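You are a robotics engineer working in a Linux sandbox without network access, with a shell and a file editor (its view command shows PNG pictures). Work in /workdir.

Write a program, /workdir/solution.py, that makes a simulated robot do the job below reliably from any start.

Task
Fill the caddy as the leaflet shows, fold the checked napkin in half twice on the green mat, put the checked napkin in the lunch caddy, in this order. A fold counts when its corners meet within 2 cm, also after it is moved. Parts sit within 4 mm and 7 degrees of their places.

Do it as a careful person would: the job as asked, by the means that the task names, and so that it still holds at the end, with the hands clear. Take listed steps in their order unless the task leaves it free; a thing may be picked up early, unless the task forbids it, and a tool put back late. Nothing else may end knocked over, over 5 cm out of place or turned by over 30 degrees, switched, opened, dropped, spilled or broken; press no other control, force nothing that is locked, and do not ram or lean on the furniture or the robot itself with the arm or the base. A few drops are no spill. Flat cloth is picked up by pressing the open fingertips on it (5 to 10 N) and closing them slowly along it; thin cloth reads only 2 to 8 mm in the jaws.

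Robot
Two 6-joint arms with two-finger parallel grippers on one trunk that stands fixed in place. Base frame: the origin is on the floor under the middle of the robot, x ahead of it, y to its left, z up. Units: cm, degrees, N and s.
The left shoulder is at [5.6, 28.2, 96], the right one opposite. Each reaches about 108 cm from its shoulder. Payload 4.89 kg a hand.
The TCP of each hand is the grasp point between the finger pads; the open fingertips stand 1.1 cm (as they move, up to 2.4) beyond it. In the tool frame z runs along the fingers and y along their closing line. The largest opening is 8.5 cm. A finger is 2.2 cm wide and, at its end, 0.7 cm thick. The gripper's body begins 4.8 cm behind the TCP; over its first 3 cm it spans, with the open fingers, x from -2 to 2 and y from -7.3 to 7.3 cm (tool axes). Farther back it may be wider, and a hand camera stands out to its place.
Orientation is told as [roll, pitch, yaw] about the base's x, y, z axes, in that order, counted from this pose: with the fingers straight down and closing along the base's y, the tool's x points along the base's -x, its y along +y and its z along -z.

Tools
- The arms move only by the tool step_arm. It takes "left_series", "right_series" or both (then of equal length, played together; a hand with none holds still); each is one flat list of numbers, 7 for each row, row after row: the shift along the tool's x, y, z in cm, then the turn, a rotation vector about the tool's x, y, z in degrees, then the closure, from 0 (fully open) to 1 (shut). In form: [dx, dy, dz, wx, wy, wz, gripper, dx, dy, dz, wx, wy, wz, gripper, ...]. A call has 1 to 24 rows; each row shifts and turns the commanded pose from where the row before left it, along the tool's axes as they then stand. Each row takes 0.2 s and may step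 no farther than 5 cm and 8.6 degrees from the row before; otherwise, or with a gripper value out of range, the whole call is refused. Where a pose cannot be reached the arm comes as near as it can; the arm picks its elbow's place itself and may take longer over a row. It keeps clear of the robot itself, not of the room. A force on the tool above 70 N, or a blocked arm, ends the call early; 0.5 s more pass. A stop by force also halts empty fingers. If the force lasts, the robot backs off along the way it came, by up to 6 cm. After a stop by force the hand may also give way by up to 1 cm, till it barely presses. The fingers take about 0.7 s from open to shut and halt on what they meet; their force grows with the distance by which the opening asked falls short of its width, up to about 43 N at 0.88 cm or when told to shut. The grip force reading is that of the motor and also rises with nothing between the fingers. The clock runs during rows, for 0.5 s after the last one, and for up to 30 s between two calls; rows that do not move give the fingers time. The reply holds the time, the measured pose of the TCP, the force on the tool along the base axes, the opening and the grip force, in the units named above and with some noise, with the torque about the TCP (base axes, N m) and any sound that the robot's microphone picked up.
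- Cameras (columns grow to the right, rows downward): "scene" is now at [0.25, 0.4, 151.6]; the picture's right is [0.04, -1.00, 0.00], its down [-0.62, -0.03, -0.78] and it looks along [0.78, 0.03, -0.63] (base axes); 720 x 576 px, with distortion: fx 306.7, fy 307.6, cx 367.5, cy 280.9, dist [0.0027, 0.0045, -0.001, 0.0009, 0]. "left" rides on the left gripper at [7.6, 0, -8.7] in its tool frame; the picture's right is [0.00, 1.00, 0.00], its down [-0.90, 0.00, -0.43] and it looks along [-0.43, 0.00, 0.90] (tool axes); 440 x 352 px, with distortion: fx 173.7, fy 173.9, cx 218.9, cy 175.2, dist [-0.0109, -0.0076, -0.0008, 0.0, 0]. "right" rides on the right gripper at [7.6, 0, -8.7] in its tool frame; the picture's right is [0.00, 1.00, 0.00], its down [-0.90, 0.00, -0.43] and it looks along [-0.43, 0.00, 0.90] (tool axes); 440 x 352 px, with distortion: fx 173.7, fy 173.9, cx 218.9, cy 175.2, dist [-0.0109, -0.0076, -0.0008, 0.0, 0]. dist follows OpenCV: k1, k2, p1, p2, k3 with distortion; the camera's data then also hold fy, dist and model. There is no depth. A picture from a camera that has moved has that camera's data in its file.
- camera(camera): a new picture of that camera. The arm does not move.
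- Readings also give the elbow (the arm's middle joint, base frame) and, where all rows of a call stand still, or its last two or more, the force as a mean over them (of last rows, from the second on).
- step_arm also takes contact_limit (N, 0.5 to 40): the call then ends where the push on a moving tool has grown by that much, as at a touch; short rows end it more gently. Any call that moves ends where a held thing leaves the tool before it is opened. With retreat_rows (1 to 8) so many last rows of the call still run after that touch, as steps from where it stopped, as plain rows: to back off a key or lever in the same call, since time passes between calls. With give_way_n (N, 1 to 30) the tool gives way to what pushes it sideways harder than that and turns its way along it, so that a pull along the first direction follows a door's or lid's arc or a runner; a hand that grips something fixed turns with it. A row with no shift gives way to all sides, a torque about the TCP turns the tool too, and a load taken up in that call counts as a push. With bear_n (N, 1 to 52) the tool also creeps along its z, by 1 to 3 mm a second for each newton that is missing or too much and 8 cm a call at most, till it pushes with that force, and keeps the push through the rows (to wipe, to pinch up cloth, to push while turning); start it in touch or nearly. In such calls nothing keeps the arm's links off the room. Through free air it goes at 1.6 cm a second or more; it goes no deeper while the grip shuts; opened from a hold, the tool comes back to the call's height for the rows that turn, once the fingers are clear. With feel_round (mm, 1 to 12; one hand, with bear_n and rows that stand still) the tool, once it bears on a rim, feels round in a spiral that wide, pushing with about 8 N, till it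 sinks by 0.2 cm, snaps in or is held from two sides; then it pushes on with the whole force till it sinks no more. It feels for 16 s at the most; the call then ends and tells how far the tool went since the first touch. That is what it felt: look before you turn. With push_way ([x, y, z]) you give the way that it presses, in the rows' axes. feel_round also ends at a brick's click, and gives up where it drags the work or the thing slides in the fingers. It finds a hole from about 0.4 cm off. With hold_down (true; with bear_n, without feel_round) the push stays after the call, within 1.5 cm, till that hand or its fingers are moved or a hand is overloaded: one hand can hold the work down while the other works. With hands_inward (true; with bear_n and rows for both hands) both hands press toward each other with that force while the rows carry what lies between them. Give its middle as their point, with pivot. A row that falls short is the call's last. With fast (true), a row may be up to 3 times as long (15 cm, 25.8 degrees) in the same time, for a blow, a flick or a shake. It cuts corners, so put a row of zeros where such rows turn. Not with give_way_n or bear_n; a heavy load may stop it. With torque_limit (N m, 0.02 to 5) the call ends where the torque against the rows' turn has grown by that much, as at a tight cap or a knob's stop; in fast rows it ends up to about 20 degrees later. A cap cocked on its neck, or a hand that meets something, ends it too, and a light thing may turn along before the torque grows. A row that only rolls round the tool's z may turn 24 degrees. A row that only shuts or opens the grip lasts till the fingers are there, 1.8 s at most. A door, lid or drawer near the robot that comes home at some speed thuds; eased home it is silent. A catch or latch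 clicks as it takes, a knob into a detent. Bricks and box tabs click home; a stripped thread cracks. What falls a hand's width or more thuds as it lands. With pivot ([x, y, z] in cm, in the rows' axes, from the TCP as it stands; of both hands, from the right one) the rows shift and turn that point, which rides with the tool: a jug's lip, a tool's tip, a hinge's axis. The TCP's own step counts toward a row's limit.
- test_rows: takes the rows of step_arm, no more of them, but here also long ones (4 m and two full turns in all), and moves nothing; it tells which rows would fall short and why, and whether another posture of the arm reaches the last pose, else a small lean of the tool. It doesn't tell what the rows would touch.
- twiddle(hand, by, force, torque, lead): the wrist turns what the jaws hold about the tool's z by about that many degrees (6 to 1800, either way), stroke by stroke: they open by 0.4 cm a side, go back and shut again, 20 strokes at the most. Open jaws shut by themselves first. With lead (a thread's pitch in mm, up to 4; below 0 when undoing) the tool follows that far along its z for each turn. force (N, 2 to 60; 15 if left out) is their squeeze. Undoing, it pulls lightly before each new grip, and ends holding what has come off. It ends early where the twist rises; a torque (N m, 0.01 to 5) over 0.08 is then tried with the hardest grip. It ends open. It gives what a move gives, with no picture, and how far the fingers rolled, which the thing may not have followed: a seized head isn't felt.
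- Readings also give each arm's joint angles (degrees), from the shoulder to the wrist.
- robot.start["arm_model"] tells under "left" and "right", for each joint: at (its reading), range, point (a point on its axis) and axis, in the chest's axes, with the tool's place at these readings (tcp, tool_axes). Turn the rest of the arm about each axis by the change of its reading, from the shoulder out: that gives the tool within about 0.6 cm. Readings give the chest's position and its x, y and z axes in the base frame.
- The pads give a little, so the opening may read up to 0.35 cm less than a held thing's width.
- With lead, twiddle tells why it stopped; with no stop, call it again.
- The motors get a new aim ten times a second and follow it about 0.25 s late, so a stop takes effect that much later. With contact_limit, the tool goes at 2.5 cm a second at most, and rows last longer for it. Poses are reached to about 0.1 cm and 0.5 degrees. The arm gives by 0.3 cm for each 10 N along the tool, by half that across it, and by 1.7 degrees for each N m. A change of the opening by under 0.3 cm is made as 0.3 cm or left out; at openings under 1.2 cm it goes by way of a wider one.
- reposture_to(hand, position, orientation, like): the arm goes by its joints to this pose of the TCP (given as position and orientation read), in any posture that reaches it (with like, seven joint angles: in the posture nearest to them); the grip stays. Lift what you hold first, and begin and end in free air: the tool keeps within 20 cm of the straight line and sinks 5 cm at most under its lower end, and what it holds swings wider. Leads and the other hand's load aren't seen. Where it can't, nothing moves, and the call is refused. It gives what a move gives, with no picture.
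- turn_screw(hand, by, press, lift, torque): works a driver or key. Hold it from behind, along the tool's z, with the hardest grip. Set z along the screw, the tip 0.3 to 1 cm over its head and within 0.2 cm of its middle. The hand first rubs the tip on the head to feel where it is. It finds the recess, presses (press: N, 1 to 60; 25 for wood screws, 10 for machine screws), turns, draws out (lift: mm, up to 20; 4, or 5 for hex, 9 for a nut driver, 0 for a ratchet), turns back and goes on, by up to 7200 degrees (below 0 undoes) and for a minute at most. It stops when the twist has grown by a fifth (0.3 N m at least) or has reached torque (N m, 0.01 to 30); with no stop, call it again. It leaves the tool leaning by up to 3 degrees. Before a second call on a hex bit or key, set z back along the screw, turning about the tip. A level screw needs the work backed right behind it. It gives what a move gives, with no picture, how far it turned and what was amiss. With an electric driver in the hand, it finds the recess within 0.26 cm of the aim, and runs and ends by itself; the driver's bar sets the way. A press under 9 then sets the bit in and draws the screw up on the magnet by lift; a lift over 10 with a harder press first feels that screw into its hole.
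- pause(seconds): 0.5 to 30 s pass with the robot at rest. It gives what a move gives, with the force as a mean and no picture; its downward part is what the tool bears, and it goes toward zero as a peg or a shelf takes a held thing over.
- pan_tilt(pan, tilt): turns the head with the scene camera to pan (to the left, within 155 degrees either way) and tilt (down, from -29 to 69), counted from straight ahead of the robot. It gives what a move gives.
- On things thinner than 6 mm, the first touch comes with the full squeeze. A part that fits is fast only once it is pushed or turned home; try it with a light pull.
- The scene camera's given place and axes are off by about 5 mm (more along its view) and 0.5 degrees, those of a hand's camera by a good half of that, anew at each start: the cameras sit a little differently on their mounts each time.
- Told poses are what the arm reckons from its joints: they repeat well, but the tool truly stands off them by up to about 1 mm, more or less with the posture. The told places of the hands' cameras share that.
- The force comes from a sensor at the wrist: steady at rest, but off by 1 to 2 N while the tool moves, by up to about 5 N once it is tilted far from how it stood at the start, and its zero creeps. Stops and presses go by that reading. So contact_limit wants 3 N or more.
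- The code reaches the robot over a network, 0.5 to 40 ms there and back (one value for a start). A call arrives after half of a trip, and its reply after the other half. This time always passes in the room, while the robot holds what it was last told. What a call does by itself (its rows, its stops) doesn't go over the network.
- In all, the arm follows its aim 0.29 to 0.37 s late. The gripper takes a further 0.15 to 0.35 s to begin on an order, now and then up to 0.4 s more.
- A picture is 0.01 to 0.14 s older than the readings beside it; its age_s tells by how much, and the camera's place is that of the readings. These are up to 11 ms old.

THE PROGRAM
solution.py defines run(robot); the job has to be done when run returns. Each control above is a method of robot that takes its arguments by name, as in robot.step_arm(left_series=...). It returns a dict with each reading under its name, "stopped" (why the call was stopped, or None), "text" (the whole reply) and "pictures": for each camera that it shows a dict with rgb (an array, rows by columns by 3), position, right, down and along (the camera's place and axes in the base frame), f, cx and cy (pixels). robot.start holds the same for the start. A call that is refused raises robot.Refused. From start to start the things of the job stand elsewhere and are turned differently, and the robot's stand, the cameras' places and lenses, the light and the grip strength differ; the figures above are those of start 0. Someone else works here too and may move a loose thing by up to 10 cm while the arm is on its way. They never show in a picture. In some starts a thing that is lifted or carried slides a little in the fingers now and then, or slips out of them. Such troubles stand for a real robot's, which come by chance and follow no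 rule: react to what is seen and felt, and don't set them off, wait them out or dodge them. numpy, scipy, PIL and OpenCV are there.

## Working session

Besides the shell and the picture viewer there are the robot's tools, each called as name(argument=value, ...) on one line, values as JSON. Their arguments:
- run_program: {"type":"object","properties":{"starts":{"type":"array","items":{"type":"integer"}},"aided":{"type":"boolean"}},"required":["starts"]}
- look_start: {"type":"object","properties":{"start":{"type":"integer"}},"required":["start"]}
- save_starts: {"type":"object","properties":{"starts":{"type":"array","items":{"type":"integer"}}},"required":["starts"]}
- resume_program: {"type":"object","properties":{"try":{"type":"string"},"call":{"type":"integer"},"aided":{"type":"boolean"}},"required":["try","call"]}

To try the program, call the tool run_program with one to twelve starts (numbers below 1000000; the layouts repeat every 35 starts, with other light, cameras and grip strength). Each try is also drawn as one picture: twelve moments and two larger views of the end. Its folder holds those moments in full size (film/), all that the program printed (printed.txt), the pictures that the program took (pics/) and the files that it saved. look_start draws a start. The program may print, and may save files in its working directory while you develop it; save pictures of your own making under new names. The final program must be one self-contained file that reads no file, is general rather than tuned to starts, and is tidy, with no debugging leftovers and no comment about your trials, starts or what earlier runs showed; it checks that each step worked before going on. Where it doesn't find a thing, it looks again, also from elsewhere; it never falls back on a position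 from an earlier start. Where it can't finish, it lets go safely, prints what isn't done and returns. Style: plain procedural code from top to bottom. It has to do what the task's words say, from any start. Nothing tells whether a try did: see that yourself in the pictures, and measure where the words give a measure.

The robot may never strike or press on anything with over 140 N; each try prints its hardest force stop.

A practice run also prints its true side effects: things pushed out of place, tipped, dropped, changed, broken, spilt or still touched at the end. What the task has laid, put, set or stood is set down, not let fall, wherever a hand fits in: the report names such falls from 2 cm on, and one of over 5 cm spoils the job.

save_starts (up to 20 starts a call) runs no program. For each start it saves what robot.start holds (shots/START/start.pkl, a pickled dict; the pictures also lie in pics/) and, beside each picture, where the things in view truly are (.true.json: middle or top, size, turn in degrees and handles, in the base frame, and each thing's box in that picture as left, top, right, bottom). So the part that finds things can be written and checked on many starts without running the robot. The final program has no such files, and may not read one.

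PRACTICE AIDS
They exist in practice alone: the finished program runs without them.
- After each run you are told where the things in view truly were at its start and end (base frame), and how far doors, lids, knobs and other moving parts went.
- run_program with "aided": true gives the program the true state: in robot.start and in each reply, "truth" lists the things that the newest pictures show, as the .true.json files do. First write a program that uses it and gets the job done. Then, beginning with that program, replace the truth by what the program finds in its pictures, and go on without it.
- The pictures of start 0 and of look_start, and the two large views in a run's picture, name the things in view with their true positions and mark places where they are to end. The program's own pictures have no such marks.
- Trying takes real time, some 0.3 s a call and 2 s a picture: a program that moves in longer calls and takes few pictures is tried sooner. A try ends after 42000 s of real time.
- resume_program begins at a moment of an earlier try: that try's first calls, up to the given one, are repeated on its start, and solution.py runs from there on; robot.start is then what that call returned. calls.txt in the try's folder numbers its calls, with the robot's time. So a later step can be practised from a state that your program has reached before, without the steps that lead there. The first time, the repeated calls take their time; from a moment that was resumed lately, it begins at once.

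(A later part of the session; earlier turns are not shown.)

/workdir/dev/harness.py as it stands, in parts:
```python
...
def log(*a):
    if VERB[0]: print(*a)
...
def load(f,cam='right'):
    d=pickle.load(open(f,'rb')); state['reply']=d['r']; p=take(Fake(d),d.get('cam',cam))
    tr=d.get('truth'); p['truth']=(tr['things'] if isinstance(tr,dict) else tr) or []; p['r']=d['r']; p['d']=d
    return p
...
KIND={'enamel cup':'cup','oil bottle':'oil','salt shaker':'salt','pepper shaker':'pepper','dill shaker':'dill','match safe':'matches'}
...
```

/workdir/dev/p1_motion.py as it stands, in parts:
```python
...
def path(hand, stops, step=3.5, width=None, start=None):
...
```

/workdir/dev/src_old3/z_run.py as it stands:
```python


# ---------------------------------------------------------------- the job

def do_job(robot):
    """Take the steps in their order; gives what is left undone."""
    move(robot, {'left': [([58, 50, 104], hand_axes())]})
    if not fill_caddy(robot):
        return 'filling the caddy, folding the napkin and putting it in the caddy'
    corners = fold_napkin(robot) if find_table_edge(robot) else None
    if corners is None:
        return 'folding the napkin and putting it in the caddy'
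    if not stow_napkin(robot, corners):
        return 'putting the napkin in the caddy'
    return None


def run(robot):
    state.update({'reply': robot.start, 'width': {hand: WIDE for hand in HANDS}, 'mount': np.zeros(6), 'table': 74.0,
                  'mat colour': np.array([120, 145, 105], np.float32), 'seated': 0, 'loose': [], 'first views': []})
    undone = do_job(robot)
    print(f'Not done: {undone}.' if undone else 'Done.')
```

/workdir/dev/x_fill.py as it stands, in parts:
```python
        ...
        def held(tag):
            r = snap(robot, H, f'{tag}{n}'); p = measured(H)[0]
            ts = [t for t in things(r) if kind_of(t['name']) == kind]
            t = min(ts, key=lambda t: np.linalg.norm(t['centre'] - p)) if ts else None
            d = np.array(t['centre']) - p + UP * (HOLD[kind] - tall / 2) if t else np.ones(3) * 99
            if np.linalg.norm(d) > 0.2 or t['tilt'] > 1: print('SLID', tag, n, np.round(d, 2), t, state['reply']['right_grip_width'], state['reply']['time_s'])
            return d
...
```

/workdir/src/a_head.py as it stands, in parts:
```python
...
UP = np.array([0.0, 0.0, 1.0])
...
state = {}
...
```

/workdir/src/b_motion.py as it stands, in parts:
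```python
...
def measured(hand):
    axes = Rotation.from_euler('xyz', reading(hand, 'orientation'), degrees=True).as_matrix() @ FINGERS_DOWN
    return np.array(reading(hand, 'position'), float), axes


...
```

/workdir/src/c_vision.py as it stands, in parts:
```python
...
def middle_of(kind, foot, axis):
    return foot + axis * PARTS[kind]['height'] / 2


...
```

```bash
cd /workdir && cat src/e_napkin.py src/z_run.py
```

```text
# ---------------------------------------------------------------- seeing the napkin

def from_above(pic, image, grid):
    """An image of the picture's size, resampled on a level grid; zero where the picture shows nothing."""
    pixels = project(pic, grid).astype(np.float32)
    return cv2.remap(np.asarray(image * pic['free'], np.float32), pixels[..., 0], pixels[..., 1], cv2.INTER_LINEAR)


def cloth_border(pic, low, high, height=0.15):
    """The border of the checked cloth within a stretch of the mat: its points, and which are in free view; or None."""
    pitch = 0.15
    grid = table_grid(low, high, pitch, height)
    red, white = (from_above(pic, pic['colours'][name], grid) for name in ('red', 'grey'))
    mask = (red + white * cv2.dilate((red > 0.5).astype(np.uint8), np.ones((25, 25))) > 0.5).astype(np.uint8)
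    brush = cv2.getStructuringElement(cv2.MORPH_ELLIPSE, (5, 5))
    mask = cv2.morphologyEx(cv2.morphologyEx(mask, cv2.MORPH_CLOSE, brush), cv2.MORPH_OPEN, brush)
    labels = cv2.connectedComponents(mask)[1]
    redness = np.bincount(labels.ravel(), (red * mask).ravel())
    if redness.max() * pitch ** 2 < 15:
        return None
    patch = (labels == redness.argmax()).astype(np.uint8)
    columns, rows = max(cv2.findContours(patch, cv2.RETR_EXTERNAL, cv2.CHAIN_APPROX_NONE)[0], key=len)[:, 0].T
    in_view = cv2.erode(from_above(pic, 1, grid), np.ones((7, 7)))[rows, columns] > 0.99
    return grid[rows, columns, :2].astype(np.float32), in_view


def napkin_in(pic):
    """The outline of the napkin on the mat, with its corners counter-clockwise from the near right one; or None."""
    border = cloth_border(pic, (state['edge'] + 0.6, caddy_side() - 8), state['caddy'][:2] + [42, 72])
    if border is None:
        return None
    points, in_view = border
    corners = cv2.boxPoints(cv2.minAreaRect(points)).astype(float)
    corners = corners[np.argsort([bearing(corner - corners.mean(0)) for corner in corners])]
    for reach in (2.0, 1.0, 0.5):
        lines = []
        for first, second in zip(corners, np.roll(corners, -1, 0)):
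            along, length = unit(second - first), np.linalg.norm(second - first)
            ahead, aside = (points - first) @ along, (points - first) @ [along[1], -along[0]]
            near = in_view & (np.abs(aside) < reach) & (ahead > 1) & (ahead < length - 1)
            if near.sum() > 25:
                along, first = cv2.fitLine(points[near], cv2.DIST_L1, 0, 0.01, 0.01).reshape(2, 2)
            lines.append([along[1], -along[0], along[1] * first[0] - along[0] * first[1]])
        pairs = np.stack([np.roll(lines, 1, 0), lines], 1)
        corners = np.array([np.linalg.lstsq(pair[:, :2], pair[:, 2], rcond=None)[0] for pair in pairs])
    stray = [abs(cv2.pointPolygonTest(corners.astype(np.float32), point.tolist(), True)) for point in points[in_view]]
    return dict(corners=corners, seen=in_view.mean(), stray=np.percentile(stray + [0], 97),
                overhangs=np.sum(points[:, 0] < state['edge'] + 0.9) > 30)


def size_of(corners):
    """How deep and how wide an outline is."""
    return np.linalg.norm(np.roll(corners, -1, 0) - corners, axis=1).reshape(2, 2).mean(0)


def corners_if(napkin, depth, width):
    """The corners, with those beyond the table's edge, if the napkin lies flat and has this size; or None."""
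    if napkin is None or napkin['stray'] > 1.5:
        return None
    corners = napkin['corners'].copy()
    if napkin['overhangs'] and size_of(corners)[0] < depth:
        corners[[0, 3]] = corners[[1, 2]] - depth * unit(corners[1] + corners[2] - corners[0] - corners[3])
    return corners if np.abs(size_of(corners) - [depth, width]).max() < 1.8 else None


def lies_there(pic, corners):
    """Whether the picture shows the napkin's checks inside each side of an outline that it has a good view of."""
    inward = np.array([unit(corners.mean(0) - corner) for corner in corners])
    sides = np.hstack([np.linspace(inner, np.roll(inner, -1, 0), 30, axis=1)
                       for inner in (corners + 1.8 * inward, corners + 3.9 * inward)])
    points = np.dstack([sides, np.full(sides.shape[:2], state['table'] + 0.2)])
    pixels, rays = project(pic, points), pic['position'] - points
    seen = pick(pic['free'], pixels) * (rays[..., 2] > 0.35 * np.linalg.norm(rays, axis=-1))
    red = (pick(pic['colours']['red'], pixels) * seen).sum(1)
    log('lies there', red / np.maximum(seen.sum(1), 1), seen.sum(1))  #DBG
    return bool(np.all((seen.sum(1) < 20) | (red > 0.15 * seen.sum(1))))


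def far_corner(pic, expected):
    """The far right corner of the cloth on the mat, looked for near a place; that place if it doesn't show."""
    border = cloth_border(pic, expected - [7, 3], expected + [9, 12], 0.0)
    if border is None:
        return expected
    x, y = border[0][border[1]].T
    far, right = (x > x.max() - 1) & (y < y.min() + 7), (y < y.min() + 1) & (x > x.max() - 5)
    log('far corner', np.median(x[far]), np.median(y[right]), far.sum(), right.sum())  #DBG
    return np.array([np.median(x[far]), np.median(y[right])]) if far.sum() > 25 and right.sum() > 15 else expected


def caddy_side():
    """How far to the left the caddy reaches."""
    return on_caddy([(x * CADDY_HALF[0], CADDY_HALF[1], 0) for x in (-1, 1)])[:, 1].max()


def stand_by(robot, hand):
    """Take an empty hand up and out of the other one's way and view."""
    place, heading = ((-14, 62, 22), -60) if hand == 'left' else ((-20, -6, 22), 50)
    travel(robot, hand, on_caddy(place), hand_axes(0, heading), WIDE)


def look_at_napkin(robot, hand, spot, distance=38.0):
    """The napkin's outline, looked for at a spot and then around it till it is wholly in view; or None."""
    stand_by(robot, 'left' if hand == 'right' else 'right')
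    napkin = None
    for offset in ((0, 0), (0, 0), (-10, -15), (5, 15), (0, 0)):
        aim = napkin['corners'].mean(0) if napkin else spot + offset
        travel(robot, hand, *viewing_pose(hand, aim, distance), WIDE)
        napkin = napkin_in(take(robot, hand))
        log('napkin', napkin and [size_of(napkin['corners'])] + [napkin[key] for key in ('seen', 'stray', 'overhangs')], napkin and napkin['corners'].round(1).tolist())  #DBG
        if napkin and napkin['seen'] > 0.85:
            break
        distance += 4
    return napkin


# ---------------------------------------------------------------- handling the napkin

def tip_pose(tip, axes, width=0.0):
    """The hand's pose that has the middle of its fingertips at a place."""
    return np.asarray(tip, float) - axes[:, 2] * tip_depth(width), axes


def leaning(hand, lean):
    """Tool axes with the fingers closing ahead, pointing ahead by lean and a little toward the other hand."""
    return turned([0, 1, 0], -lean) @ hand_axes(8, -90 if hand == 'left' else 90)


def find_table_edge(robot, aside):
    """See where the mat begins, so far left of the caddy, and feel for the table's edge before it; True once found."""
    y = caddy_side() + aside
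    travel(robot, 'right', *viewing_pose('right', np.array([state['caddy'][0] - 18, y + 6]), 36), WIDE)
    pic = take(robot)
    grid = table_grid((state['caddy'][0] - 40, y), (state['caddy'][0], y + 14), 0.2)
    green = from_above(pic, pic['colours']['mat'], grid).sum(1) / np.maximum(from_above(pic, 1, grid).sum(1), 10)
    mat_edge = grid[np.argmax(gaussian_filter1d(green, 2) > 0.5), 0, 0]
    axes = turned([0, 1, 0], -65) @ hand_axes(0, 90)
    travel(robot, 'right', *tip_pose([mat_edge - 8, y, state['table'] + 12], axes), 0)
    if move(robot, {'right': [tip_pose([mat_edge - 4, y, state['table'] - 1.2], axes)]}, step=1.0, contact_limit=8):
        return False
    touched = shift(robot, ['right'], [5, 0, 0], step=0.2, rest=0, contact_limit=4)
    state['edge'] = (measured('right')[0] + axes[:, 2] * tip_depth(0))[0]
    log('mat edge', mat_edge, 'table edge', state['edge'], state['caddy'][0] - 22.3)  #DBG
    shift(robot, ['right'], [-4, 0, 0])
    return touched is not None and -3.5 < state['edge'] - mat_edge < 0.5


def drag(robot, corners, stations):
    """Press the left fingertips on the cloth at the first station (x, y, heading) and slide it through the others."""
    for tilt in (0, 10, 20, 30):
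        poses = [tip_pose([x, y, state['table'] + 1.0], hand_axes(tilt, heading), WIDE) for x, y, heading in stations]
        if spare_reach('left', poses[0][0] + UP * 9, poses[0][1]) > 1:
            break
    stand_by(robot, 'right')
    travel(robot, 'left', poses[0][0] + UP * 9, poses[0][1], WIDE, 10)
    if not lies_there(take(robot, 'left'), corners):
        return
    move(robot, {'left': poses[:1]}, step=2.0)
    shift(robot, ['left'], UP * -1.8, step=0.25, rest=0, contact_limit=4)
    set_jaws(robot, ['left'], [WIDE] * 3, bear_n=8)
    log('pressed', reading('left', 'position'), reading('left', 'force'))  #DBG
    for position, axes in poses[1:]:
        move(robot, {'left': [([*position[:2], measured('left')[0][2]], axes)]}, step=1.5, bear_n=8)
    shift(robot, ['left'], UP * 6, step=2.0, rest=0)


def bring_to_edge(robot, corners, quarters):
    """Turn the napkin clockwise by quarters and slide it till its near side hangs over; gives its corners, or None."""
    size = np.maximum(np.round(size_of(corners) / (NAPKIN / 2)), 1) * NAPKIN / 2
    depth, width = np.roll(size, quarters)
    radius = np.hypot(depth, width) / 2
    goal = np.array([state['edge'] - OVERHANG + depth / 2, caddy_side() + 10 + width / 3])
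    for _ in range(5):
        centre = corners.mean(0)
        skew = bearing(corners[1] + corners[2] - corners[0] - corners[3])
        ahead, aside = np.abs(centre - goal)
        if not quarters and ahead + abs(np.radians(skew)) * width / 2 < 0.65 and aside < 1.5:
            return corners
        if quarters:
            pivot = (state['edge'] + radius + 1, caddy_side() + radius + 3.5)
            headings = np.linspace(90 * quarters - 90, -90, 3)
            stations = [(*centre, headings[0] + skew), *[(*pivot, heading) for heading in headings], (*goal, -90)]
        else:
            back = depth / 4 * np.clip((centre[0] - goal[0]) / 5, 0, 1)
            stations = [(*centre - back * turned(UP, skew)[:2, 0], skew), (*goal - [back, 0], 0)]
        drag(robot, corners, stations)
        napkin = look_at_napkin(robot, 'right', goal)
        if napkin and napkin['overhangs']:
            quarters = 0
        corners = corners_if(napkin, *(size if quarters else (depth, width)))
        if corners is None:
            break
    return None


def sweep(robot, spots, stations, **options):
    """Take both hands' fingertips through stations (ahead of their spots, height, lean); True if they hold cloth."""
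    move(robot, {hand: [tip_pose([spot[0] + ahead, spot[1], state['table'] + height], leaning(hand, lean))
                        for ahead, height, lean in stations] for hand, spot in spots.items()}, **options)
    return all(reading(hand, 'grip_width') > 0.06 for hand in HANDS)


def scooping(hand, spot, ahead, height, width):
    """The pose and opening that have a hand's lower fingertip so far ahead of its spot and so high over the mat."""
    axes = leaning(hand, 52)
    lower = np.array([spot[0] + ahead, spot[1], state['table'] + height])
    return (*tip_pose(lower + axes[:, 1] * np.sign(axes[2, 1]) * width / 2, axes, width), width)


def put_back(robot, spots, stations=()):
    """Lay what the hands still hold back at the table's edge, and draw the fingers out from under it."""
    log('PUT BACK', [reading(hand, 'grip_width') for hand in HANDS]); peek(robot)  #DBG
    for station in (*stations, (-2, 4, 50), (0, 0.3, 52)):
        sweep(robot, spots, [station], step=1.2)
    stations = [*np.linspace((0, 0, 1.5), (0, -2, 5), 5), *np.linspace((0, -2, 5), (-5, -2, 5), 4)]
    for _ in range(2):
        if not play(robot, {hand: [scooping(hand, spots[hand], *station) for station in stations] for hand in HANDS}):
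            break
    shift(robot, HANDS, UP * 12)


def take_edge(robot, corners):
    """Take the overhanging side by its faces, near both corners; gives the fingertips' spots, or None."""
    bite = state['edge'] - 0.45 - corners[[0, 3], 0].max()
    spots = {'right': corners[0] + [bite, INSET], 'left': corners[3] + [bite, -INSET]}
    for hand in ('right', 'left'):
        travel(robot, hand, *scooping(hand, spots[hand], -3, 6, 6), 10)
    if not lies_there(take(robot), corners):
        return None
    for leg in ([(-3, -1.3)], [(-1.8, -2.6), (0, -2.6)]):
        move(robot, {hand: [scooping(hand, spots[hand], *place, 6)[:2] for place in leg] for hand in HANDS}, step=1.2)
    peek(robot, 'right')  #DBG
    stations = [*np.linspace((0, -2.6, 6), (0, 0, 4), 5), *np.linspace((0, 0, 4), (0, 0, 1.4), 5), *[(0, 0, 0)] * 4]
    play(robot, {hand: [scooping(hand, spots[hand], *station) for station in stations] for hand in HANDS})
    note(robot, 'taken')  #DBG
    if sweep(robot, spots, [(0, 3, 50)], step=1.2, rest=0):
        return spots
    put_back(robot, spots)
    return None


def halve(robot, corners, thickness):
    """Lift the overhanging side and lay it on the far one, which stays on the mat."""
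    spots = take_edge(robot, corners)
    if spots is None:
        return
    bite = spots['right'][0] - corners[0][0] + 0.35
    hang = NAPKIN / 2 - bite
    if not sweep(robot, spots, [(-1.5, hang, 25)], step=1.2, rest=2):
        return put_back(robot, spots)
    note(robot, 'lifted')  #DBG
    corner = far_corner(take(robot), corners[1] - [9.5, 0])
    aim = corner + [CREEP - bite, INSET - thickness / 2]
    ends = {hand: aim + spot - spots['right'] for hand, spot in spots.items()}
    if not sweep(robot, ends, [(-hang, hang, 15), (-5, 5.5, 0)], step=1.2, rest=2):
        return put_back(robot, spots, [(2, hang, 20)])
    note(robot, 'over')  #DBG
    drift = far_corner(take(robot), corner) - corner
    ends = {hand: end + drift for hand, end in ends.items()}
    for lean in (-12, -8, -4, 0, 4):
        if spare_reach('right', *tip_pose([*ends['right'], state['table']], leaning('right', lean))) > 0.8:
            break
    log('lean', lean, 'bite', bite)  #DBG
    sweep(robot, ends, [(0, 0.6 + thickness, lean)], step=1.0)
    note(robot, 'down')  #DBG
    set_jaws(robot, HANDS, [1.8, 1.8])
    note(robot, 'open')  #DBG
    sweep(robot, ends, [(1.5, 3 + thickness, lean + 4), (2.5, 8, lean + 10)], step=1.0)
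    note(robot, 'FOLDED')  #DBG


def fold_napkin(robot):
    """Fold the napkin in half twice; gives its corners then, or None."""
    napkin = look_at_napkin(robot, 'left', state['caddy'][:2] + [10, 38])
    half = NAPKIN / 2
    stages = [((NAPKIN, NAPKIN), 0, 0.4), ((half, NAPKIN), 1, 0.8), ((NAPKIN, half), 0, 0.8)]
    for _ in range(6):
        for size, quarters, thickness in stages:
            corners = corners_if(napkin, *size)
            if corners is not None:
                break
        else:
            return None
        corners = bring_to_edge(robot, corners, quarters)
        if corners is not None:
            halve(robot, corners, thickness)
        napkin = look_at_napkin(robot, 'right', np.array([state['edge'] + 12, caddy_side() + 18]), 34)
        corners = corners_if(napkin, half, half)
        if corners is not None and not napkin['overhangs']:
            return corners
    return None


def lay_in_tray(robot, corners):
    """Take the folded napkin by its overhanging side, let it hang, and lay it in the tray from the far end."""
    spots = take_edge(robot, corners)
    if spots is None:
        return
    hang = NAPKIN / 2 - OVERHANG
    high = hang + RIM + 2
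    if not sweep(robot, spots, [(2.5, high, 20)], step=1.2, rest=2):
        return put_back(robot, spots)
    note(robot, 'lifted')  #DBG
    track_caddy(take(robot), seated_bodies())
    middle = np.mean(list(spots.values()), axis=0)
    ends = {hand: on_caddy([-10.8, spot[1] - middle[1], 0])[:2] for hand, spot in spots.items()}
    if not sweep(robot, ends, [(hang, high, 20)], step=2.0, rest=2):
        return put_back(robot, spots, [(hang, high, 20), (hang, hang + 0.6, 20)])
    note(robot, 'over')  #DBG
    laying = [(hang, hang + FLOOR + 0.6, 20), (hang - 4, hang + FLOOR - 2, 22), (0, FLOOR + 1.3, 23)]
    sweep(robot, ends, laying, step=1.2)
    note(robot, 'down')  #DBG
    set_jaws(robot, HANDS, [1.5, 1.5])
    sweep(robot, ends, [(-1.8, FLOOR + 3.2, 18), (-2.5, 10, 15)], step=1.0)
    note(robot, 'STOWED')  #DBG


def napkin_in_tray(robot):
    """Whether the napkin is seen to lie flat in the caddy's tray."""
    stand_by(robot, 'left')
    travel(robot, 'right', *viewing_pose('right', on_caddy([-6, 0, 0])[:2], 30), WIDE)
    pic = take(robot)
    track_caddy(pic, seated_bodies())
    tray = on_caddy([(x, y, 0) for x, y in TRAY])[:, :2]
    border = cloth_border(pic, tray.min(0), tray.max(0), FLOOR + 1.2)
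    log('in tray', border and cv2.contourArea(border[0]))  #DBG
    return border is not None and cv2.contourArea(border[0]) > 0.75 * (NAPKIN / 2) ** 2


def stow_napkin(robot, corners):
    """Put the folded napkin in the caddy, held by the side where all its layers end; True once it lies there."""
    quarters = 2
    for _ in range(3):
        corners = bring_to_edge(robot, corners, quarters)
        if corners is None:
            break
        lay_in_tray(robot, corners)
        if napkin_in_tray(robot):
            return True
        corners, quarters = corners_if(look_at_napkin(robot, 'right', corners.mean(0)), NAPKIN / 2, NAPKIN / 2), 0
        if corners is None:
            break
    return False


# ---------------------------------------------------------------- the job

def let_go(robot):
    """Set down whatever the hands still hold, and raise them clear."""
    for hand in HANDS:
        width = reading(hand, 'grip_width')
        if width > 0.06 and reading(hand, 'gripper_force') > 5:
            shift(robot, [hand], UP * (state['table'] + 3 - measured(hand)[0][2]), step=0.5, rest=0, contact_limit=4)
            set_jaws(robot, [hand], [min(width + 1.5, WIDE)] * 2)
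        position, axes = measured(hand)
        if position[2] < state['table'] + 12:
            move(robot, {hand: [within_reach(hand, [*position[:2], state['table'] + 17], axes)]}, step=2.0)


def do_job(robot, undone):
    """Take the steps in their order, and strike each one off the list once it is seen to have worked."""
    move(robot, {'left': [([58, 50, 104], hand_axes())]})
    if not fill_caddy(robot):
        return
    undone.pop(0)
    corners = fold_napkin(robot) if any(find_table_edge(robot, aside) for aside in (5, 12, 8)) else None
    if corners is None:
        return
    undone.pop(0)
    if stow_napkin(robot, corners):
        undone.pop(0)


def run(robot):
    state.update({'reply': robot.start, 'width': {hand: WIDE for hand in HANDS}, 'mount': np.zeros(6), 'table': 74.0,
                  'mat colour': np.array([120, 145, 105], np.float32), 'caddy': None, 'seated': 0, 'loose': [],
                  'first views': []})
    undone = ['filling the caddy', 'folding the napkin', 'putting the napkin in the caddy']
    try:
        do_job(robot, undone)
    except (robot.Refused, GiveUp) as trouble:
        print(f'Stopped: {trouble}')
    let_go(robot)
    print(f'Not done: {", ".join(undone)}.' if undone else 'Done.')
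```

```bash
cd /workdir && cat dev/mk.sh dev/harness.py dev/xd.py dev/ed.py dev/ev.sh dev/xr.py dev/xr1.py; ls dev; ls runs; ls runs/037_*/ | head -50; df -h /workdir | tail -1
```

```text
#!/bin/bash
# mk.sh dev [extra files] | final
cd /workdir
if [ "$1" = final ]; then cat src/[a-z]_*.py | grep -v '#DBG' > solution.py; else shift; cat src/[a-z]_*.py "$@" dev/hooks.py > solution.py; fi
python -m py_compile solution.py && wc -l solution.py
"""Load the sources with a fake robot that replays saved pictures."""
import pickle,glob,numpy as np,sys,time,cv2
np.set_printoptions(precision=2,suppress=True,linewidth=170)
VERB=[False]
def log(*a):
    if VERB[0]: print(*a)
for f in sorted(glob.glob('/workdir/src/[a-z]_*.py')): exec(compile(open(f).read(),f,'exec'))
class Fake:
    def __init__(s,d): s.d=d
    def camera(s,camera): return {'pictures':{camera:s.d['pic']}}
def load(f,cam='right'):
    d=pickle.load(open(f,'rb')); state['reply']=d['r']; p=take(Fake(d),d.get('cam',cam))
    tr=d.get('truth'); p['truth']=(tr['things'] if isinstance(tr,dict) else tr) or []; p['r']=d['r']; p['d']=d
    return p
def reset(): state.update(mount=np.zeros(6),table=74.0,caddy=None); state['mat colour']=np.array([120,140,100.],np.float32)
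KIND={'enamel cup':'cup','oil bottle':'oil','salt shaker':'salt','pepper shaker':'pepper','dill shaker':'dill','match safe':'matches'}
PAL={'mat':(60,140,60),'blue':(0,0,255),'black':(0,0,0),'green':(0,255,0),'grey':(200,200,200),'yellow':(255,255,0),'orange':(255,128,0),'red':(255,0,0),'wood':(160,120,70)}
def labels(p): return sum(p['colours'][k][...,None]*np.array(PAL[k]) for k in PAL)
def save(ims,cols,out='/workdir/dev/a.png',flip=True):
    ims=[np.clip(i,0,255).astype(np.uint8)[::-1,::-1] if flip else np.clip(i,0,255).astype(np.uint8) for i in ims]
    while len(ims)%cols: ims.append(ims[0]*0)
    cv2.imwrite(out,np.vstack([np.hstack(ims[i:i+cols]) for i in range(0,len(ims),cols)])[...,::-1])
def report_loose(): log('LOOSE',[(k,f[:2].round(2)) for k,f,a in state['loose']])
def truth_parts(p): return [(KIND[t['name']],np.array(t['centre'])-UP*PARTS[KIND[t['name']]]['height']/2) for t in p['truth'] if t['name'] in KIND and 'centre' in t]
def loadc(f):
    d=pickle.load(open(f,'rb')); state.update({'caddy':None,**d['state']}); return load(f)


def peek(robot, cam='scene'):
    robot.camera(camera=cam)
def note(robot, tag):
    tips = [(measured(h)[0] + measured(h)[1][:, 2] * tip_depth(max(reading(h, 'grip_width'), 0))).round(1) for h in HANDS]
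    log(tag, 'w', [reading(h, 'grip_width') for h in HANDS], tips); peek(robot)
def sub(f,a,b):
    f='/workdir/src/'+f; s=open(f).read(); assert s.count(a)==1,(f,a,s.count(a)); open(f,'w').write(s.replace(a,b))
def between(f,a,b,new):
    f='/workdir/src/'+f; s=open(f).read(); i=s.index(a); j=s.index(b,i+1) if b else len(s); open(f,'w').write(s[:i]+new+s[j:])
#!/bin/bash
for d in "$@"; do echo "== $d $(tail -1 $d/printed.txt)"; grep -E 'STOP|STRAYED.*\(.+\)|RETRY|HEARD|SET ASIDE|OTHER|PUT BACK|END' $d/log.txt | cut -c1-150; done


def resume_state(robot, f):
    import pickle
    d = pickle.load(open(f, 'rb'))['state']
    state.update(d); state['reply'] = robot.start; state['first views'] = []
    state['width'] = {h: WIDE if reading(h, 'grip_width') > 8 else max(reading(h, 'grip_width'), 0) for h in HANDS}


_play = play
def play(robot, ways, **o):
    r = _play(robot, ways, **o)
    log('   play', r, [reading(h, 'grip_width') for h in HANDS], [reading(h, 'force') for h in HANDS])
    return r
def run(robot):
    resume_state(robot, '/workdir/runs/037_start1024/c250.pkl')
    napkin = napkin_in(take(robot))
    corners = corners_if(napkin, 15, 15)
    log('napkin', napkin, corners)
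    lay_in_tray(robot, corners)
a.png
b.png
base.py
c.png
colstat.py
crop.py
ed.py
ev.sh
final_027.py
final_036.py
fitdims.py
harness.py
hooks.py
kin.py
last.py
lib.py
mk.sh
moments
mont.py
nlog.py
ortho.py
p1_motion.py
prof.py
rl.sh
src_old1
src_old2
src_old3
src_old4
stage.py
stage2.py
summ.py
t.py
t1.py
t10.py
t11.py
t12.py
t13.py
t14.py
t15.py
t16.py
t17.py
t18.py
t19.py
t2.py
t20.py
t21.py
t22.py
t23.py
t24.py
t25.py
t26.py
t27.py
t28.py
t29.py
t3.py
t30.py
t31.py
t32.py
t33.py
t34.py
t35.py
t36.py
t37.py
t38.py
t4.py
t5.py
t6.py
t7.py
t8.py
t9.py
tray_shades.pkl
x0.py
x1.py
x2.py
x3.py
x4.py
x5.py
x6.py
x_cloth.py
x_fill.py
x_pinch.py
x_run.py
xd.py
xp.py
xr.py
xr1.py
xt.py
xt1.py
xt2.py
xt3.py
zoom.py
002_start1
004_start0
005_start0
006_start0
007_start0
008_start0
009_start0
010_start0
011_start0
012_start0
013_start1
013_start11
013_start18
013_start4
014_start4
015_start100
015_start101
015_start102
015_start103
015_start104
015_start105
015_start11
015_start18
016_start102
017_start105
018_start102
019_start102
020_start102
021_start0
022_start102
023_start102
024_start36
024_start37
024_start38
024_start39
024_start41
024_start43
024_start46
024_start53
025_start46
026_start100
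026_start101
026_start11
026_start18
026_start200
026_start201
026_start43
026_start46
027_start302
027_start304
027_start306
027_start313
028_start400
028_start401
028_start402
028_start403
028_start404
028_start405
029_start401
029_start402
029_start403
029_start405
030_start410
030_start411
030_start412
031_start401
031_start405
031_start420
031_start421
031_start422
031_start423
032_start405
032_start422
032_start423
032_start424
032_start425
032_start426
033_start495
033_start497
033_start499
033_start500
033_start502
033_start503
033_start504
033_start505
033_start506
033_start507
033_start509
033_start510
034_start511
034_start513
034_start517
035_start518
035_start519
035_start527
035_start530
035_start533
035_start537
035_start538
035_start541
035_start547
035_start551
036_start1003
036_start1012
036_start1018
036_start1024
036_start1030
036_start1033
036_start1039
036_start1046
036_start1054
036_start1061
036_start1068
036_start1075
037_start1024
037_start1039
037_start1054
038_start1024
runs/037_start1024/:
c003.pkl
c005.pkl
c007.pkl
c009.pkl
c011.pkl
c013.pkl
c015.pkl
c017.pkl
c019.pkl
c021.pkl
c023.pkl
c025.pkl
c027.pkl
c031.pkl
c036.pkl
c038.pkl
c040.pkl
c044.pkl
c050.pkl
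c052.pkl
c054.pkl
c059.pkl
c064.pkl
c066.pkl
c068.pkl
c072.pkl
c078.pkl
c080.pkl
c082.pkl
c086.pkl
c092.pkl
c094.pkl
c096.pkl
c100.pkl
c105.pkl
c107.pkl
c109.pkl
c113.pkl
c119.pkl
c121.pkl
c123.pkl
c127.pkl
c133.pkl
c135.pkl
c137.pkl
c141.pkl
c146.pkl
c148.pkl
c156.pkl
/dev/vda        252G  8.1G   74G  10% /
```

```bash
cd /workdir && cat dev/hooks.py; cat dev/t35.py; ls runs/037_start1024 | grep -v pkl; grep -nE 'held|lowered|sits' runs/037_start1024/log.txt | head -60; cp -r src dev/src_old5
```

```text
# ---- development hooks
import pickle as _pickle, time as _time
np.set_printoptions(precision=2, suppress=True, linewidth=200)
_KIND = {'enamel cup': 'cup', 'oil bottle': 'oil', 'salt shaker': 'salt', 'pepper shaker': 'pepper', 'dill shaker': 'dill', 'match safe': 'matches'}
_dev = {'calls': 0, 'truth': [], 'file': None}
def _fmt(a):
    if isinstance(a, (float, np.floating)): return f'{a:.2f}'
    if isinstance(a, (tuple, list)): return '(' + ' '.join(_fmt(b) for b in a) + ')'
    return str(a)
def log(*a):
    with open('log.txt', 'a') as f: f.write(f"{_dev['calls']:3d} {state['reply'].get('time_s', 0):6.1f} " + ' '.join(_fmt(b) for b in a) + '\n')
def report_loose():
    log('LOOSE', [(k, f[:2], a[2]) for k, f, a in state['loose']])
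class _Proxy:
    def __init__(s, robot): s.r = robot; s.start = robot.start; s.Refused = robot.Refused
    def __getattr__(s, name):
        def call(**k):
            _dev['calls'] += 1
            r = getattr(s.r, name)(**k)
            if name == 'camera':
                tr = r.get('truth'); tr = (tr['things'] if isinstance(tr, dict) else tr) or []
                _dev['truth'] = tr
                _pickle.dump({'pic': r['pictures'][k['camera']], 'cam': k['camera'], 'truth': tr, 'state': {a: b for a, b in state.items() if a not in ('reply', 'first views')},
                              'r': {a: b for a, b in state['reply'].items() if a not in ('pictures', 'truth')}}, open(f"c{_dev['calls']:03d}.pkl", 'wb'))
                for t in tr:
                    if t['name'] in _KIND and 'centre' in t and k['camera'] == 'right':
                        p, A = measured('right'); d = np.array(t['centre']) - p
                        if np.linalg.norm(d) < 5.5 or t['tilt'] > 2: log('   true', _KIND[t['name']], t['centre'], 'rel', d, 'tilt', t['tilt'], 'yaw', t['yaw'])
                    if t['name'] == 'checked napkin' and state['seated'] == 9:
                        c = np.array(t['own_corners']); dd = lambda i, j: float(np.linalg.norm(c[i] - c[j]))
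                        log('   true napkin', t['own_corners'], 'top', t['top_z'], 'open', t['lies_open'], 'pairs', dd(0, 3), dd(1, 2), 'all', max(dd(i, j) for i in range(4) for j in range(4)))
            else:
                heard = [l for l in r.get('text', '').split('\n') if 'thud' in l or 'click' in l or 'sound' in l]
                if heard: log('HEARD', heard)
            return r
        return call
_run = run
def run(robot):
    t = _time.time()
    try: _run(_Proxy(robot))
    finally: log('END real', _time.time() - t)
exec(open('/workdir/dev/harness.py').read())
import collections
out=[]
def log(*a):
    if a[0]=='sits': out.append((a[3],a[4],np.linalg.norm(a[2])))
neg=collections.defaultdict(list)
for run in sys.argv[1:]:
    for l in open(run+'/log.txt'):
        if ' sits ' in l:
            n=int(l.split()[0]); p=loadc(f'{run}/c{n:03d}.pkl'); k=state['seated']
            if k+1<9:
                state['seated']=k+1; sits_right(p,*LEAFLET[k+1]); neg[k+1].append(out[-1])
for k,v in sorted(neg.items()):
    v=np.array(v); print(LEAFLET[k],len(v),'share',np.sort(v[:,0])[-5:],'col',np.sort(v[:,1])[-5:], 'pass now',np.sum((v[:,0]>0.38)&(v[:,1]>0.1)&(v[:,2]<0.45)),'pass .3',np.sum((v[:,0]>0.3)&(v[:,1]>0.1)&(v[:,2]<0.45)))
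calls.txt
film
film.png
log.txt
pics
printed.txt
solution.py
35: 31   62.1 held cup 0.69 [-0.01  0.14] 0.69
37: 33   68.7 lowered cup short -0.01 (1.10 -0.50 0.30) 5.32
38: 36   72.1 sits cup [-0.06  0.04  0.  ] 0.86 1.00
46: 44   89.6 held cup 0.53 [-0.14 -0.58] 0.55
48: 47   96.7 lowered cup short 0.13 (1.60 -0.20 0.60) 5.40
49: 50  100.0 sits cup [-0.01  0.12  0.  ] 0.80 1.00
57: 59  119.5 held cup 0.72 [-0.02  0.26] 0.70
59: 61  124.0 lowered cup short 0.01 (1.50 -0.10 0.70) 5.40
60: 64  127.1 sits cup [-0.03  0.03  0.  ] 0.82 0.98
68: 72  144.5 held cup 0.47 [-0.06 -0.21] 0.45
70: 75  150.0 lowered cup short 0.02 (1.30 0.00 1.00) 5.40
71: 78  152.8 sits cup [-0.2   0.02  0.  ] 0.89 1.00
79: 86  167.9 held oil 0.39 [-2.31 -7.48] 0.42
81: 89  175.1 lowered oil short -0.01 (0.80 0.10 0.90) 3.88
82: 92  178.3 sits oil [-0.05  0.08  0.  ] 1.00 1.00
90:100  193.4 held salt 0.85 [0.03 0.8 ] 0.85
92:102  199.2 lowered salt short 0.24 (1.50 0.00 0.30) 3.12
93:105  202.6 sits salt [0.14 0.1  0.  ] 0.78 0.84
101:113  219.4 held pepper 0.71 [-0.03  0.45] 0.76
103:116  226.6 lowered pepper short -0.00 (1.40 0.40 0.60) 3.12
104:119  229.9 sits pepper [-0.    0.09  0.  ] 0.45 0.58
112:127  245.8 held dill 0.38 [-0.01  0.62] 0.45
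114:130  253.1 lowered dill short 0.00 (1.00 0.50 0.10) 3.12
115:133  256.5 sits dill [-0.15  0.17  0.  ] 0.55 0.21
123:141  272.5 held matches 0.26 [-1.89 -9.73] 0.51
125:143  277.6 lowered matches short 0.46 (0.60 0.40 0.90) 3.20
127:146  280.6 sits matches [0.35 0.02 0.  ] 0.50 1.00
```

```bash
cd /workdir && cat runs/037_start1039/log.txt | grep -vE 'cand|both|suspect' | head -120 | cut -c1-170
```

```text
  3    5.2 spot_caddy (1.70 [ 86.  -17.5   0. ])
  3    5.2 track [ 85.27 -17.51   0.04] 0.96
 13   18.2 calibrate [ 85.45 -17.91   0.04  73.98  -0.12  -0.05  -0.1   -0.2   -0.3   -0.01] 1.00
 13   18.2 track [ 85.44 -17.92   0.06] 0.99
 13   18.2 track [ 85.45 -17.91   0.03] 1.00
 13   18.2 track [ 85.44 -17.92   0.06] 0.99
 17   25.0 LOOSE ((cup [74.18 10.51] 1.00) (matches [ 75.99 -44.87] 1.00) (oil [ 88.95 -36.4 ] 1.00) (cup [83.07 -0.58] 1.00) (cup [ 74.62 -37.88] 1.00) (cup [ 82.68 -43.
 17   25.0 PLAN cup ([74.18 10.51 73.98] (26 10 10))
 19   32.4 there cup [ 0.03 -0.    0.  ] 0.73 1.00
 21   37.8    true cup (74.30 10.40 76.50) rel [ 0.16 -0.09 -2.3 ] tilt 0 yaw -73.00
 21   37.8 there cup [-0.03  0.03  0.  ] 0.73 0.99
 22   40.0 grip 5.36 17.80
 22   40.0 carry cup height 9.30 bend [86.81 -0.01  9.92]
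 25   46.0    true cup (99.50 -10.50 85.50) rel [ 0.06 -0.03 -2.65] tilt 3 yaw -69.00
 25   46.0 held cup 0.17 [-0.42 -2.35] 0.49
 25   46.0 track [ 85.44 -17.89   0.06] 1.00
 27   51.9 lowered cup short 1.23 (-0.60 0.70 -0.90) 5.28
 29   53.3    true cup (99.20 -10.60 80.00) rel [-0.2  -0.11 -2.6 ] tilt 8 yaw -69.00
 29   53.3 held cup 0.38 [0.17 7.18] 0.40
 29   53.3 track [ 85.42 -17.86   0.05] 0.94
 31   57.6 lowered cup short 0.96 (0.80 0.40 -1.00) 5.28
 34   61.0    true cup (99.50 -10.60 77.70) rel [  0.19  -0.14 -13.26] tilt 19 yaw -70.00
 34   61.0 sits cup [0.46 0.06 0.  ] 0.36 0.09
 35   61.0 RETRY cup
 37   66.0    true cup (99.50 -10.60 77.70) rel [ 20.17   7.28 -24.19] tilt 19 yaw -70.00
 37   66.0 track [ 85.32 -17.95   0.21] 0.94
 39   68.4    true cup (99.50 -10.60 77.70) rel [ 22.07  27.43 -18.32] tilt 19 yaw -70.00
 41   71.6    true cup (99.50 -10.60 77.70) rel [ 22.21 -10.66 -18.17] tilt 19 yaw -70.00
 41   71.6 LOOSE ((oil [ 88.95 -36.38] 1.00) (cup [83.07 -0.6 ] 1.00) (matches [ 75.99 -44.87] 1.00) (cup [ 74.62 -37.89] 1.00) (cup [ 82.68 -43.42] 1.00) (salt [74.68  0
 43   78.6    true cup (99.50 -10.60 77.70) rel [  0.21  -0.09 -14.26] tilt 19 yaw -70.00
 43   78.6 sits cup [0.52 0.11 0.  ] 0.34 0.19
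 43   78.6 PLAN cup ([ 98.72 -10.37  76.88] (26 10 10))
 45   80.8    true cup (99.50 -10.60 77.70) rel [  0.76  -0.28 -11.69] tilt 19 yaw -70.00
 45   80.8 there cup [ 0.76 -0.23  0.  ] 0.49 0.95
 47   84.9    true cup (99.50 -10.60 77.70) rel [ 0.04  0.02 -4.06] tilt 19 yaw -70.00
 47   84.9 there cup [-0.46 -0.4   0.  ] 0.29 0.58
 48   84.9 RETRY cup
 51   91.4    true cup (99.50 -10.60 77.70) rel [ 20.16   7.18 -24.27] tilt 19 yaw -70.00
 51   91.4 track [ 85.34 -17.95   0.23] 0.94
 53   93.9    true cup (99.50 -10.60 77.70) rel [ 22.08  27.44 -18.36] tilt 19 yaw -70.00
 55   97.1    true cup (99.50 -10.60 77.70) rel [ 22.34 -10.66 -18.39] tilt 19 yaw -70.00
 55   97.1 LOOSE ((matches [ 76.01 -44.87] 1.00) (cup [83.08 -0.59] 1.00) (oil [ 88.97 -36.38] 1.00) (cup [ 74.64 -37.89] 1.00) (cup [ 82.71 -43.41] 1.00) (salt [74.7   0
 57  103.7    true cup (99.50 -10.60 77.70) rel [  0.22  -0.08 -14.32] tilt 19 yaw -70.00
 57  103.7 sits cup [0.44 0.11 0.  ] 0.41 0.18
 57  103.7 PLAN cup ([ 98.71 -10.36  76.88] (26 10 10))
 59  106.0    true cup (99.50 -10.60 77.70) rel [  0.82  -0.22 -11.74] tilt 19 yaw -70.00
 59  106.0 there cup [ 0.8  -0.06  0.  ] 0.43 0.95
 61  110.2    true cup (99.50 -10.60 77.70) rel [-0.05 -0.17 -4.12] tilt 19 yaw -70.00
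 61  110.2 there cup [-0.53 -0.47  0.  ] 0.33 0.66
 62  110.2 RETRY cup
 65  116.7    true cup (99.50 -10.60 77.70) rel [ 20.23   7.44 -24.26] tilt 19 yaw -70.00
 65  116.7 track [ 85.34 -17.96   0.27] 0.95
 67  119.2    true cup (99.50 -10.60 77.70) rel [ 22.07  27.4  -18.35] tilt 19 yaw -70.00
 69  122.5    true cup (99.50 -10.60 77.70) rel [ 22.14 -10.59 -18.12] tilt 19 yaw -70.00
 69  122.5 LOOSE ((matches [ 76.01 -44.9 ] 1.00) (oil [ 88.97 -36.38] 1.00) (cup [83.08 -0.59] 1.00) (cup [ 74.64 -37.89] 1.00) (cup [ 82.71 -43.42] 1.00) (dill [81.91  5
 71  129.1    true cup (99.50 -10.60 77.70) rel [  0.24  -0.11 -14.23] tilt 19 yaw -70.00
 71  129.1 sits cup [0.3  0.08 0.  ] 0.23 0.52
 71  129.1 PLAN cup ([ 98.76 -10.43  76.88] (26 10 10))
 73  131.2    true cup (99.50 -10.60 77.70) rel [  0.7   -0.12 -11.72] tilt 19 yaw -70.00
 73  131.2 there cup [ 0.72 -0.18  0.  ] 0.42 0.99
 75  135.4    true cup (99.50 -10.60 77.70) rel [ 0.08 -0.01 -4.08] tilt 19 yaw -70.00
 75  135.4 there cup [-0.46 -0.29  0.  ] 0.41 0.66
 77  136.8    true cup (99.50 -10.60 77.70) rel [ 0.48  0.29 -4.1 ] tilt 19 yaw -70.00
 77  136.8 there cup [-0.42  0.48  0.  ] 0.43 0.67
 78  138.7 grip 5.04 17.40
 78  138.7 carry cup height 5.50 bend [ 99.01 -10.76   9.94]
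 79  139.6 STOP stopped in row 2 (right hand): the held thing left the tool; the commanded pose is now the measured one
 80  139.6 RETRY cup
 83  145.7 track [ 85.34 -17.91   0.16] 0.92
 93  162.7 CLOSE cup [ 99.14 -10.31  79.56] -> [ 98.73 -10.5   79.38] [0. 0. 1.] 0.36
 93  162.7 LOOSE ((matches [ 75.97 -44.87] 1.00) (cup [83.07 -0.58] 1.00) (oil [ 88.93 -36.4 ] 1.00) (cup [ 74.6  -37.88] 1.00) (cup [ 82.68 -43.41] 1.00) (salt [74.67  0
 95  174.3 sits cup [-0.11  0.13  0.  ] 0.86 0.98
 95  174.3 PLAN cup ([ 82.68 -43.41  73.98] (20 10 10))
 97  178.2 there cup [-0.   -0.02  0.  ] 0.78 1.00
 99  183.6    true cup (82.70 -43.50 76.50) rel [-0.07 -0.1  -2.3 ] tilt 0 yaw -90.00
 99  183.6 there cup [-0.02  0.06  0.  ] 0.76 0.00
100  183.6 RETRY cup
103  190.5 track [ 85.32 -17.99   0.27] 0.98
107  196.2 LOOSE ((matches [ 75.97 -44.88] 1.00) (oil [ 88.94 -36.43] 1.00) (cup [83.07 -0.6 ] 1.00) (cup [ 74.61 -37.92] 1.00) (cup [ 82.68 -43.44] 1.00) (dill [81.89  5
107  196.2 PLAN cup ([ 82.68 -43.44  73.98] (20 10 10))
109  204.5 there cup [0.02 0.02 0.  ] 0.77 1.00
111  209.8    true cup (82.70 -43.50 76.50) rel [ 0.03 -0.16 -2.39] tilt 0 yaw -90.00
111  209.8 there cup [-0.03  0.05  0.  ] 0.76 0.00
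112  209.8 RETRY cup
115  216.7 track [ 85.34 -17.94   0.22] 0.98
119  222.4 LOOSE ((matches [ 75.98 -44.89] 1.00) (oil [ 88.95 -36.39] 1.00) (cup [83.08 -0.58] 1.00) (cup [ 74.6  -37.89] 1.00) (cup [ 82.69 -43.42] 1.00) (pepper [93.48 
119  222.4 PLAN cup ([ 82.69 -43.42  73.98] (20 10 10))
121  230.6 there cup [-0.01 -0.    0.  ] 0.74 1.00
123  235.9    true cup (82.70 -43.50 76.50) rel [-0.03 -0.16 -2.39] tilt 0 yaw -90.00
123  235.9 there cup [-0.06  0.03  0.  ] 0.88 0.00
124  235.9 RETRY cup
127  242.8 track [ 85.32 -17.92   0.2 ] 0.98
131  248.6 LOOSE ((matches [ 75.98 -44.89] 1.00) (oil [ 88.94 -36.39] 1.00) (cup [83.07 -0.58] 1.00) (cup [ 74.62 -37.9 ] 1.00) (cup [ 82.68 -43.41] 1.00) (salt [74.68  0
131  248.6 PLAN cup ([ 82.68 -43.41  73.98] (20 10 10))
133  257.2 there cup [0.01 0.01 0.  ] 0.82 0.99
135  262.5    true cup (82.70 -43.50 76.50) rel [ 0.07 -0.04 -2.36] tilt 0 yaw -90.00
135  262.5 there cup [-0.07  0.01  0.  ] 0.88 0.00
136  262.5 RETRY cup
139  269.4 track [ 85.36 -17.92   0.16] 0.98
143  275.2 LOOSE ((matches [ 75.98 -44.89] 1.00) (oil [ 88.94 -36.4 ] 1.00) (cup [83.09 -0.58] 1.00) (cup [ 74.61 -37.89] 1.00) (cup [ 82.68 -43.42] 1.00) (pepper [93.48 
143  275.2 PLAN cup ([ 82.68 -43.42  73.98] (20 10 10))
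145  283.1 there cup [-0.   -0.01  0.  ] 0.78 1.00
147  288.4    true cup (82.70 -43.50 76.50) rel [ 0.06 -0.12 -2.38] tilt 0 yaw -90.00
147  288.4 there cup [-0.04  0.03  0.  ] 0.92 0.00
148  288.4 RETRY cup
151  295.2 track [ 85.37 -17.93   0.2 ] 0.98
155  301.0 LOOSE ((matches [ 76.02 -44.91] 1.00) (oil [ 88.98 -36.41] 1.00) (cup [83.09 -0.59] 1.00) (cup [ 82.71 -43.42] 1.00) (cup [ 74.64 -37.91] 1.00) (dill [81.92  5
155  301.0 PLAN cup ([ 82.71 -43.42  73.98] (20 10 10))
157  309.6 there cup [-0.04  0.01  0.  ] 0.79 1.00
159  315.0    true cup (82.70 -43.50 76.50) rel [ 0.12 -0.06 -2.3 ] tilt 0 yaw -90.00
159  315.0 there cup [0.02 0.03 0.  ] 0.92 0.00
160  315.0 RETRY cup
163  321.9 track [ 85.32 -17.9    0.21] 0.98
167  327.6 LOOSE ((matches [ 75.99 -44.85] 1.00) (cup [83.07 -0.58] 1.00) (oil [ 88.94 -36.36] 1.00) (cup [ 74.61 -37.87] 1.00) (cup [ 82.69 -43.39] 1.00) (dill [81.89  5
167  327.6 PLAN cup ([ 82.69 -43.39  73.98] (20 10 10))
169  335.6 there cup [ 0.02 -0.04  0.  ] 0.76 1.00
171  340.8    true cup (82.70 -43.50 76.50) rel [ 0.08 -0.08 -2.46] tilt 0 yaw -90.00
171  340.8 there cup [-0.03  0.09  0.  ] 0.72 0.00
172  340.8 RETRY cup
175  347.6 track [ 85.33 -17.96   0.21] 0.98
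```

```bash
cd /workdir && cat > dev/t40.py <<'EOF'
exec(open('/workdir/dev/harness.py').read())
import re,os
items=[]
for run in sorted(glob.glob('runs/02[6-9]_*')+glob.glob('runs/03[0-57]_*')):
    if not os.path.exists(run+'/log.txt'): continue
    L=open(run+'/log.txt').read().split('\n'); last=None; first=False
    for l in L:
        w=l.split()
        if len(w)<3: continue
        if w[2]=='there':
            m=re.search(r'\[(.*?)\]',l); last=(int(w[0]),w[3],np.array(m.group(1).split(),float))
        if w[2]=='grip': first=True; g=last
        if w[2]=='held':
            n=int(w[0]); f=f'{run}/c{n:03d}.pkl'
            if not os.path.exists(f): continue
            d=pickle.load(open(f,'rb'))
            if not d['truth']: continue
            d0=pickle.load(open(f'{run}/c{g[0]:03d}.pkl','rb'))
            state['reply']=d0['r']; p0,A0=measured('right')
            b=min([b for b in d0['state']['loose'] if b[0]==g[1]],key=lambda b:np.linalg.norm(b[1][:2]-p0[:2]))
            foot=b[1]+g[2]; grasp=((A0.T@(foot-p0))*[1,0,1],A0.T@UP); y0=(A0.T@(foot-p0))[1]
            state['reply']=d['r']; p,A=measured('right')
            ts=[t for t in d['truth'] if KIND.get(t['name'])==g[1] and 'centre' in t and np.linalg.norm(np.array(t['centre'])-p)<6.5]
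            if not ts: print('no truth',f); continue
            t=min(ts,key=lambda t:np.linalg.norm(np.array(t['centre'])-p))
            items.append(dict(f=f,f0=f'{run}/c{g[0]:03d}.pkl',kind=g[1],grasp=grasp,t=t,first=first,line=l,y0=y0)); first=False
print(len(items)); print(items[-1]['t'])
pickle.dump(items,open('dev/held.pkl','wb'))
for it in items:
    d=pickle.load(open(it['f'],'rb')); state['reply']=d['r']; p,A=measured('right')
    foot,ax=p+A@it['grasp'][0],A@it['grasp'][1]
    e=np.array(it['t']['centre'])-middle_of(it['kind'],foot,ax)
    it['e']=e
    if np.abs(e).max()>0.3 or it['t']['tilt']>2 or not it['first']: print(it['f'],it['first'],e,it['t']['tilt'],it['line'][11:])
E=np.array([it['e'] for it in items if it['first']]); print(np.percentile(E,[1,10,50,90,99],axis=0))
EOF
python dev/t40.py
```

```text
330
{'name': 'match safe', 'centre': [93.5, -21.2, 84.4], 'size': [3.3, 3.3, 7.6], 'yaw': -94.0, 'tilt': 0, 'foot_top_z': [80.6, 88.2]}
runs/026_start101/c042.pkl False [-0.11 -0.12  0.03] 0 held cup 0.51 [-0.14 -0.25] 0.51
runs/026_start101/c047.pkl False [-0.14 -0.11  0.04] 0 held cup 0.45 [-0.13  0.13] 0.47
runs/026_start11/c093.pkl True [-0.06  0.13 -0.69] 0 held oil 0.17 [-1.03 -1.79] 0.43
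runs/026_start11/c132.pkl True [ 0.04  0.18 -0.31] 1 held dill 0.59 [-0.18  0.31] 0.61
runs/026_start201/c119.pkl True [ 0.1  -0.04 -2.55] 2 held dill 0.26 [-2.62 -0.02] 0.45
runs/026_start201/c123.pkl False [ 0.13 -0.01 -2.48] 2 held dill 0.12 [-2.65 -2.42] 0.55
runs/026_start201/c127.pkl False [ 0.05 -0.15 -2.47] 3 held dill 0.40 [ 0.36 11.1 ] 0.53
runs/033_start500/c043.pkl False [0.08 0.09 0.  ] 1 held cup 0.30 [ 0.13 -2.66] 0.36
runs/033_start500/c060.pkl False [ 0.28  0.05 -0.02] 4 held cup 0.23 [ 0.04 -4.07] 0.31
runs/033_start500/c064.pkl False [ 0.25  0.08 -0.07] 4 held cup 0.24 [ 0.04 -4.36] 0.39
runs/033_start500/c068.pkl False [ 0.28  0.09 -0.07] 4 held cup 0.26 [ 0.02 -5.9 ] 0.39
runs/033_start500/c072.pkl False [ 0.3   0.01 -0.06] 7 held cup 0.28 [ 0.01 -7.34] 0.35
runs/033_start500/c076.pkl False [0.27 0.12 0.03] 7 held cup 0.20 [ 0.04 -7.21] 0.33
runs/033_start506/c044.pkl False [0.15 0.02 0.1 ] 0 held cup 0.43 [ 0.02 -0.16] 0.41
runs/034_start511/c118.pkl True [ 0.24  0.11 -1.47] 3 held dill 0.24 [-1.5  -1.69] 0.76
runs/034_start517/c079.pkl True [ 0.2   0.31 -0.16] 0 held oil 0.55 [ 0.08 -1.49] 0.54
runs/035_start518/c109.pkl False [0.18 0.03 0.02] 0 held pepper 0.42 [-1.04  5.4 ] 0.57
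runs/035_start518/c114.pkl False [ 0.16 -0.01 -0.03] 6 held pepper 0.30 [0.09 7.88] 0.49
runs/035_start518/c119.pkl False [0.07 0.04 0.01] 6 held pepper 0.18 [ 0.44 11.09] 0.33
runs/035_start518/c124.pkl False [ 0.15  0.04 -0.03] 5 held pepper 0.27 [-0.15  2.83] 0.40
runs/035_start518/c128.pkl False [0.16 0.02 0.02] 5 held pepper 0.29 [ 0.54 19.48] 0.40
runs/035_start519/c120.pkl True [0.3  0.05 0.12] 0 held salt 0.93 [0.02 0.83] 0.93
runs/035_start530/c105.pkl True [ 0.09  0.   -1.68] 4 held salt 0.19 [-1.79 -3.24] 0.44
runs/035_start541/c030.pkl False [ 0.    0.03 -0.08] 4 held cup 0.43 [ 0.05 -2.69] 0.41
runs/035_start541/c034.pkl False [ 0.05 -0.   -0.09] 4 held cup 0.24 [-0.08 -5.96] 0.41
runs/035_start541/c038.pkl False [ 0.07  0.03 -0.04] 4 held cup 0.23 [-0.01 -4.1 ] 0.44
runs/037_start1039/c025.pkl True [ 0.01 -0.04 -0.33] 3 held cup 0.17 [-0.42 -2.35] 0.49
runs/037_start1039/c029.pkl False [-0.14 -0.11 -0.28] 8 held cup 0.38 [0.17 7.18] 0.40
[[-0.14 -0.14 -0.65]
 [-0.06 -0.06 -0.14]
 [ 0.05  0.03  0.01]
 [ 0.15  0.14  0.09]
 [ 0.24  0.26  0.16]]
```

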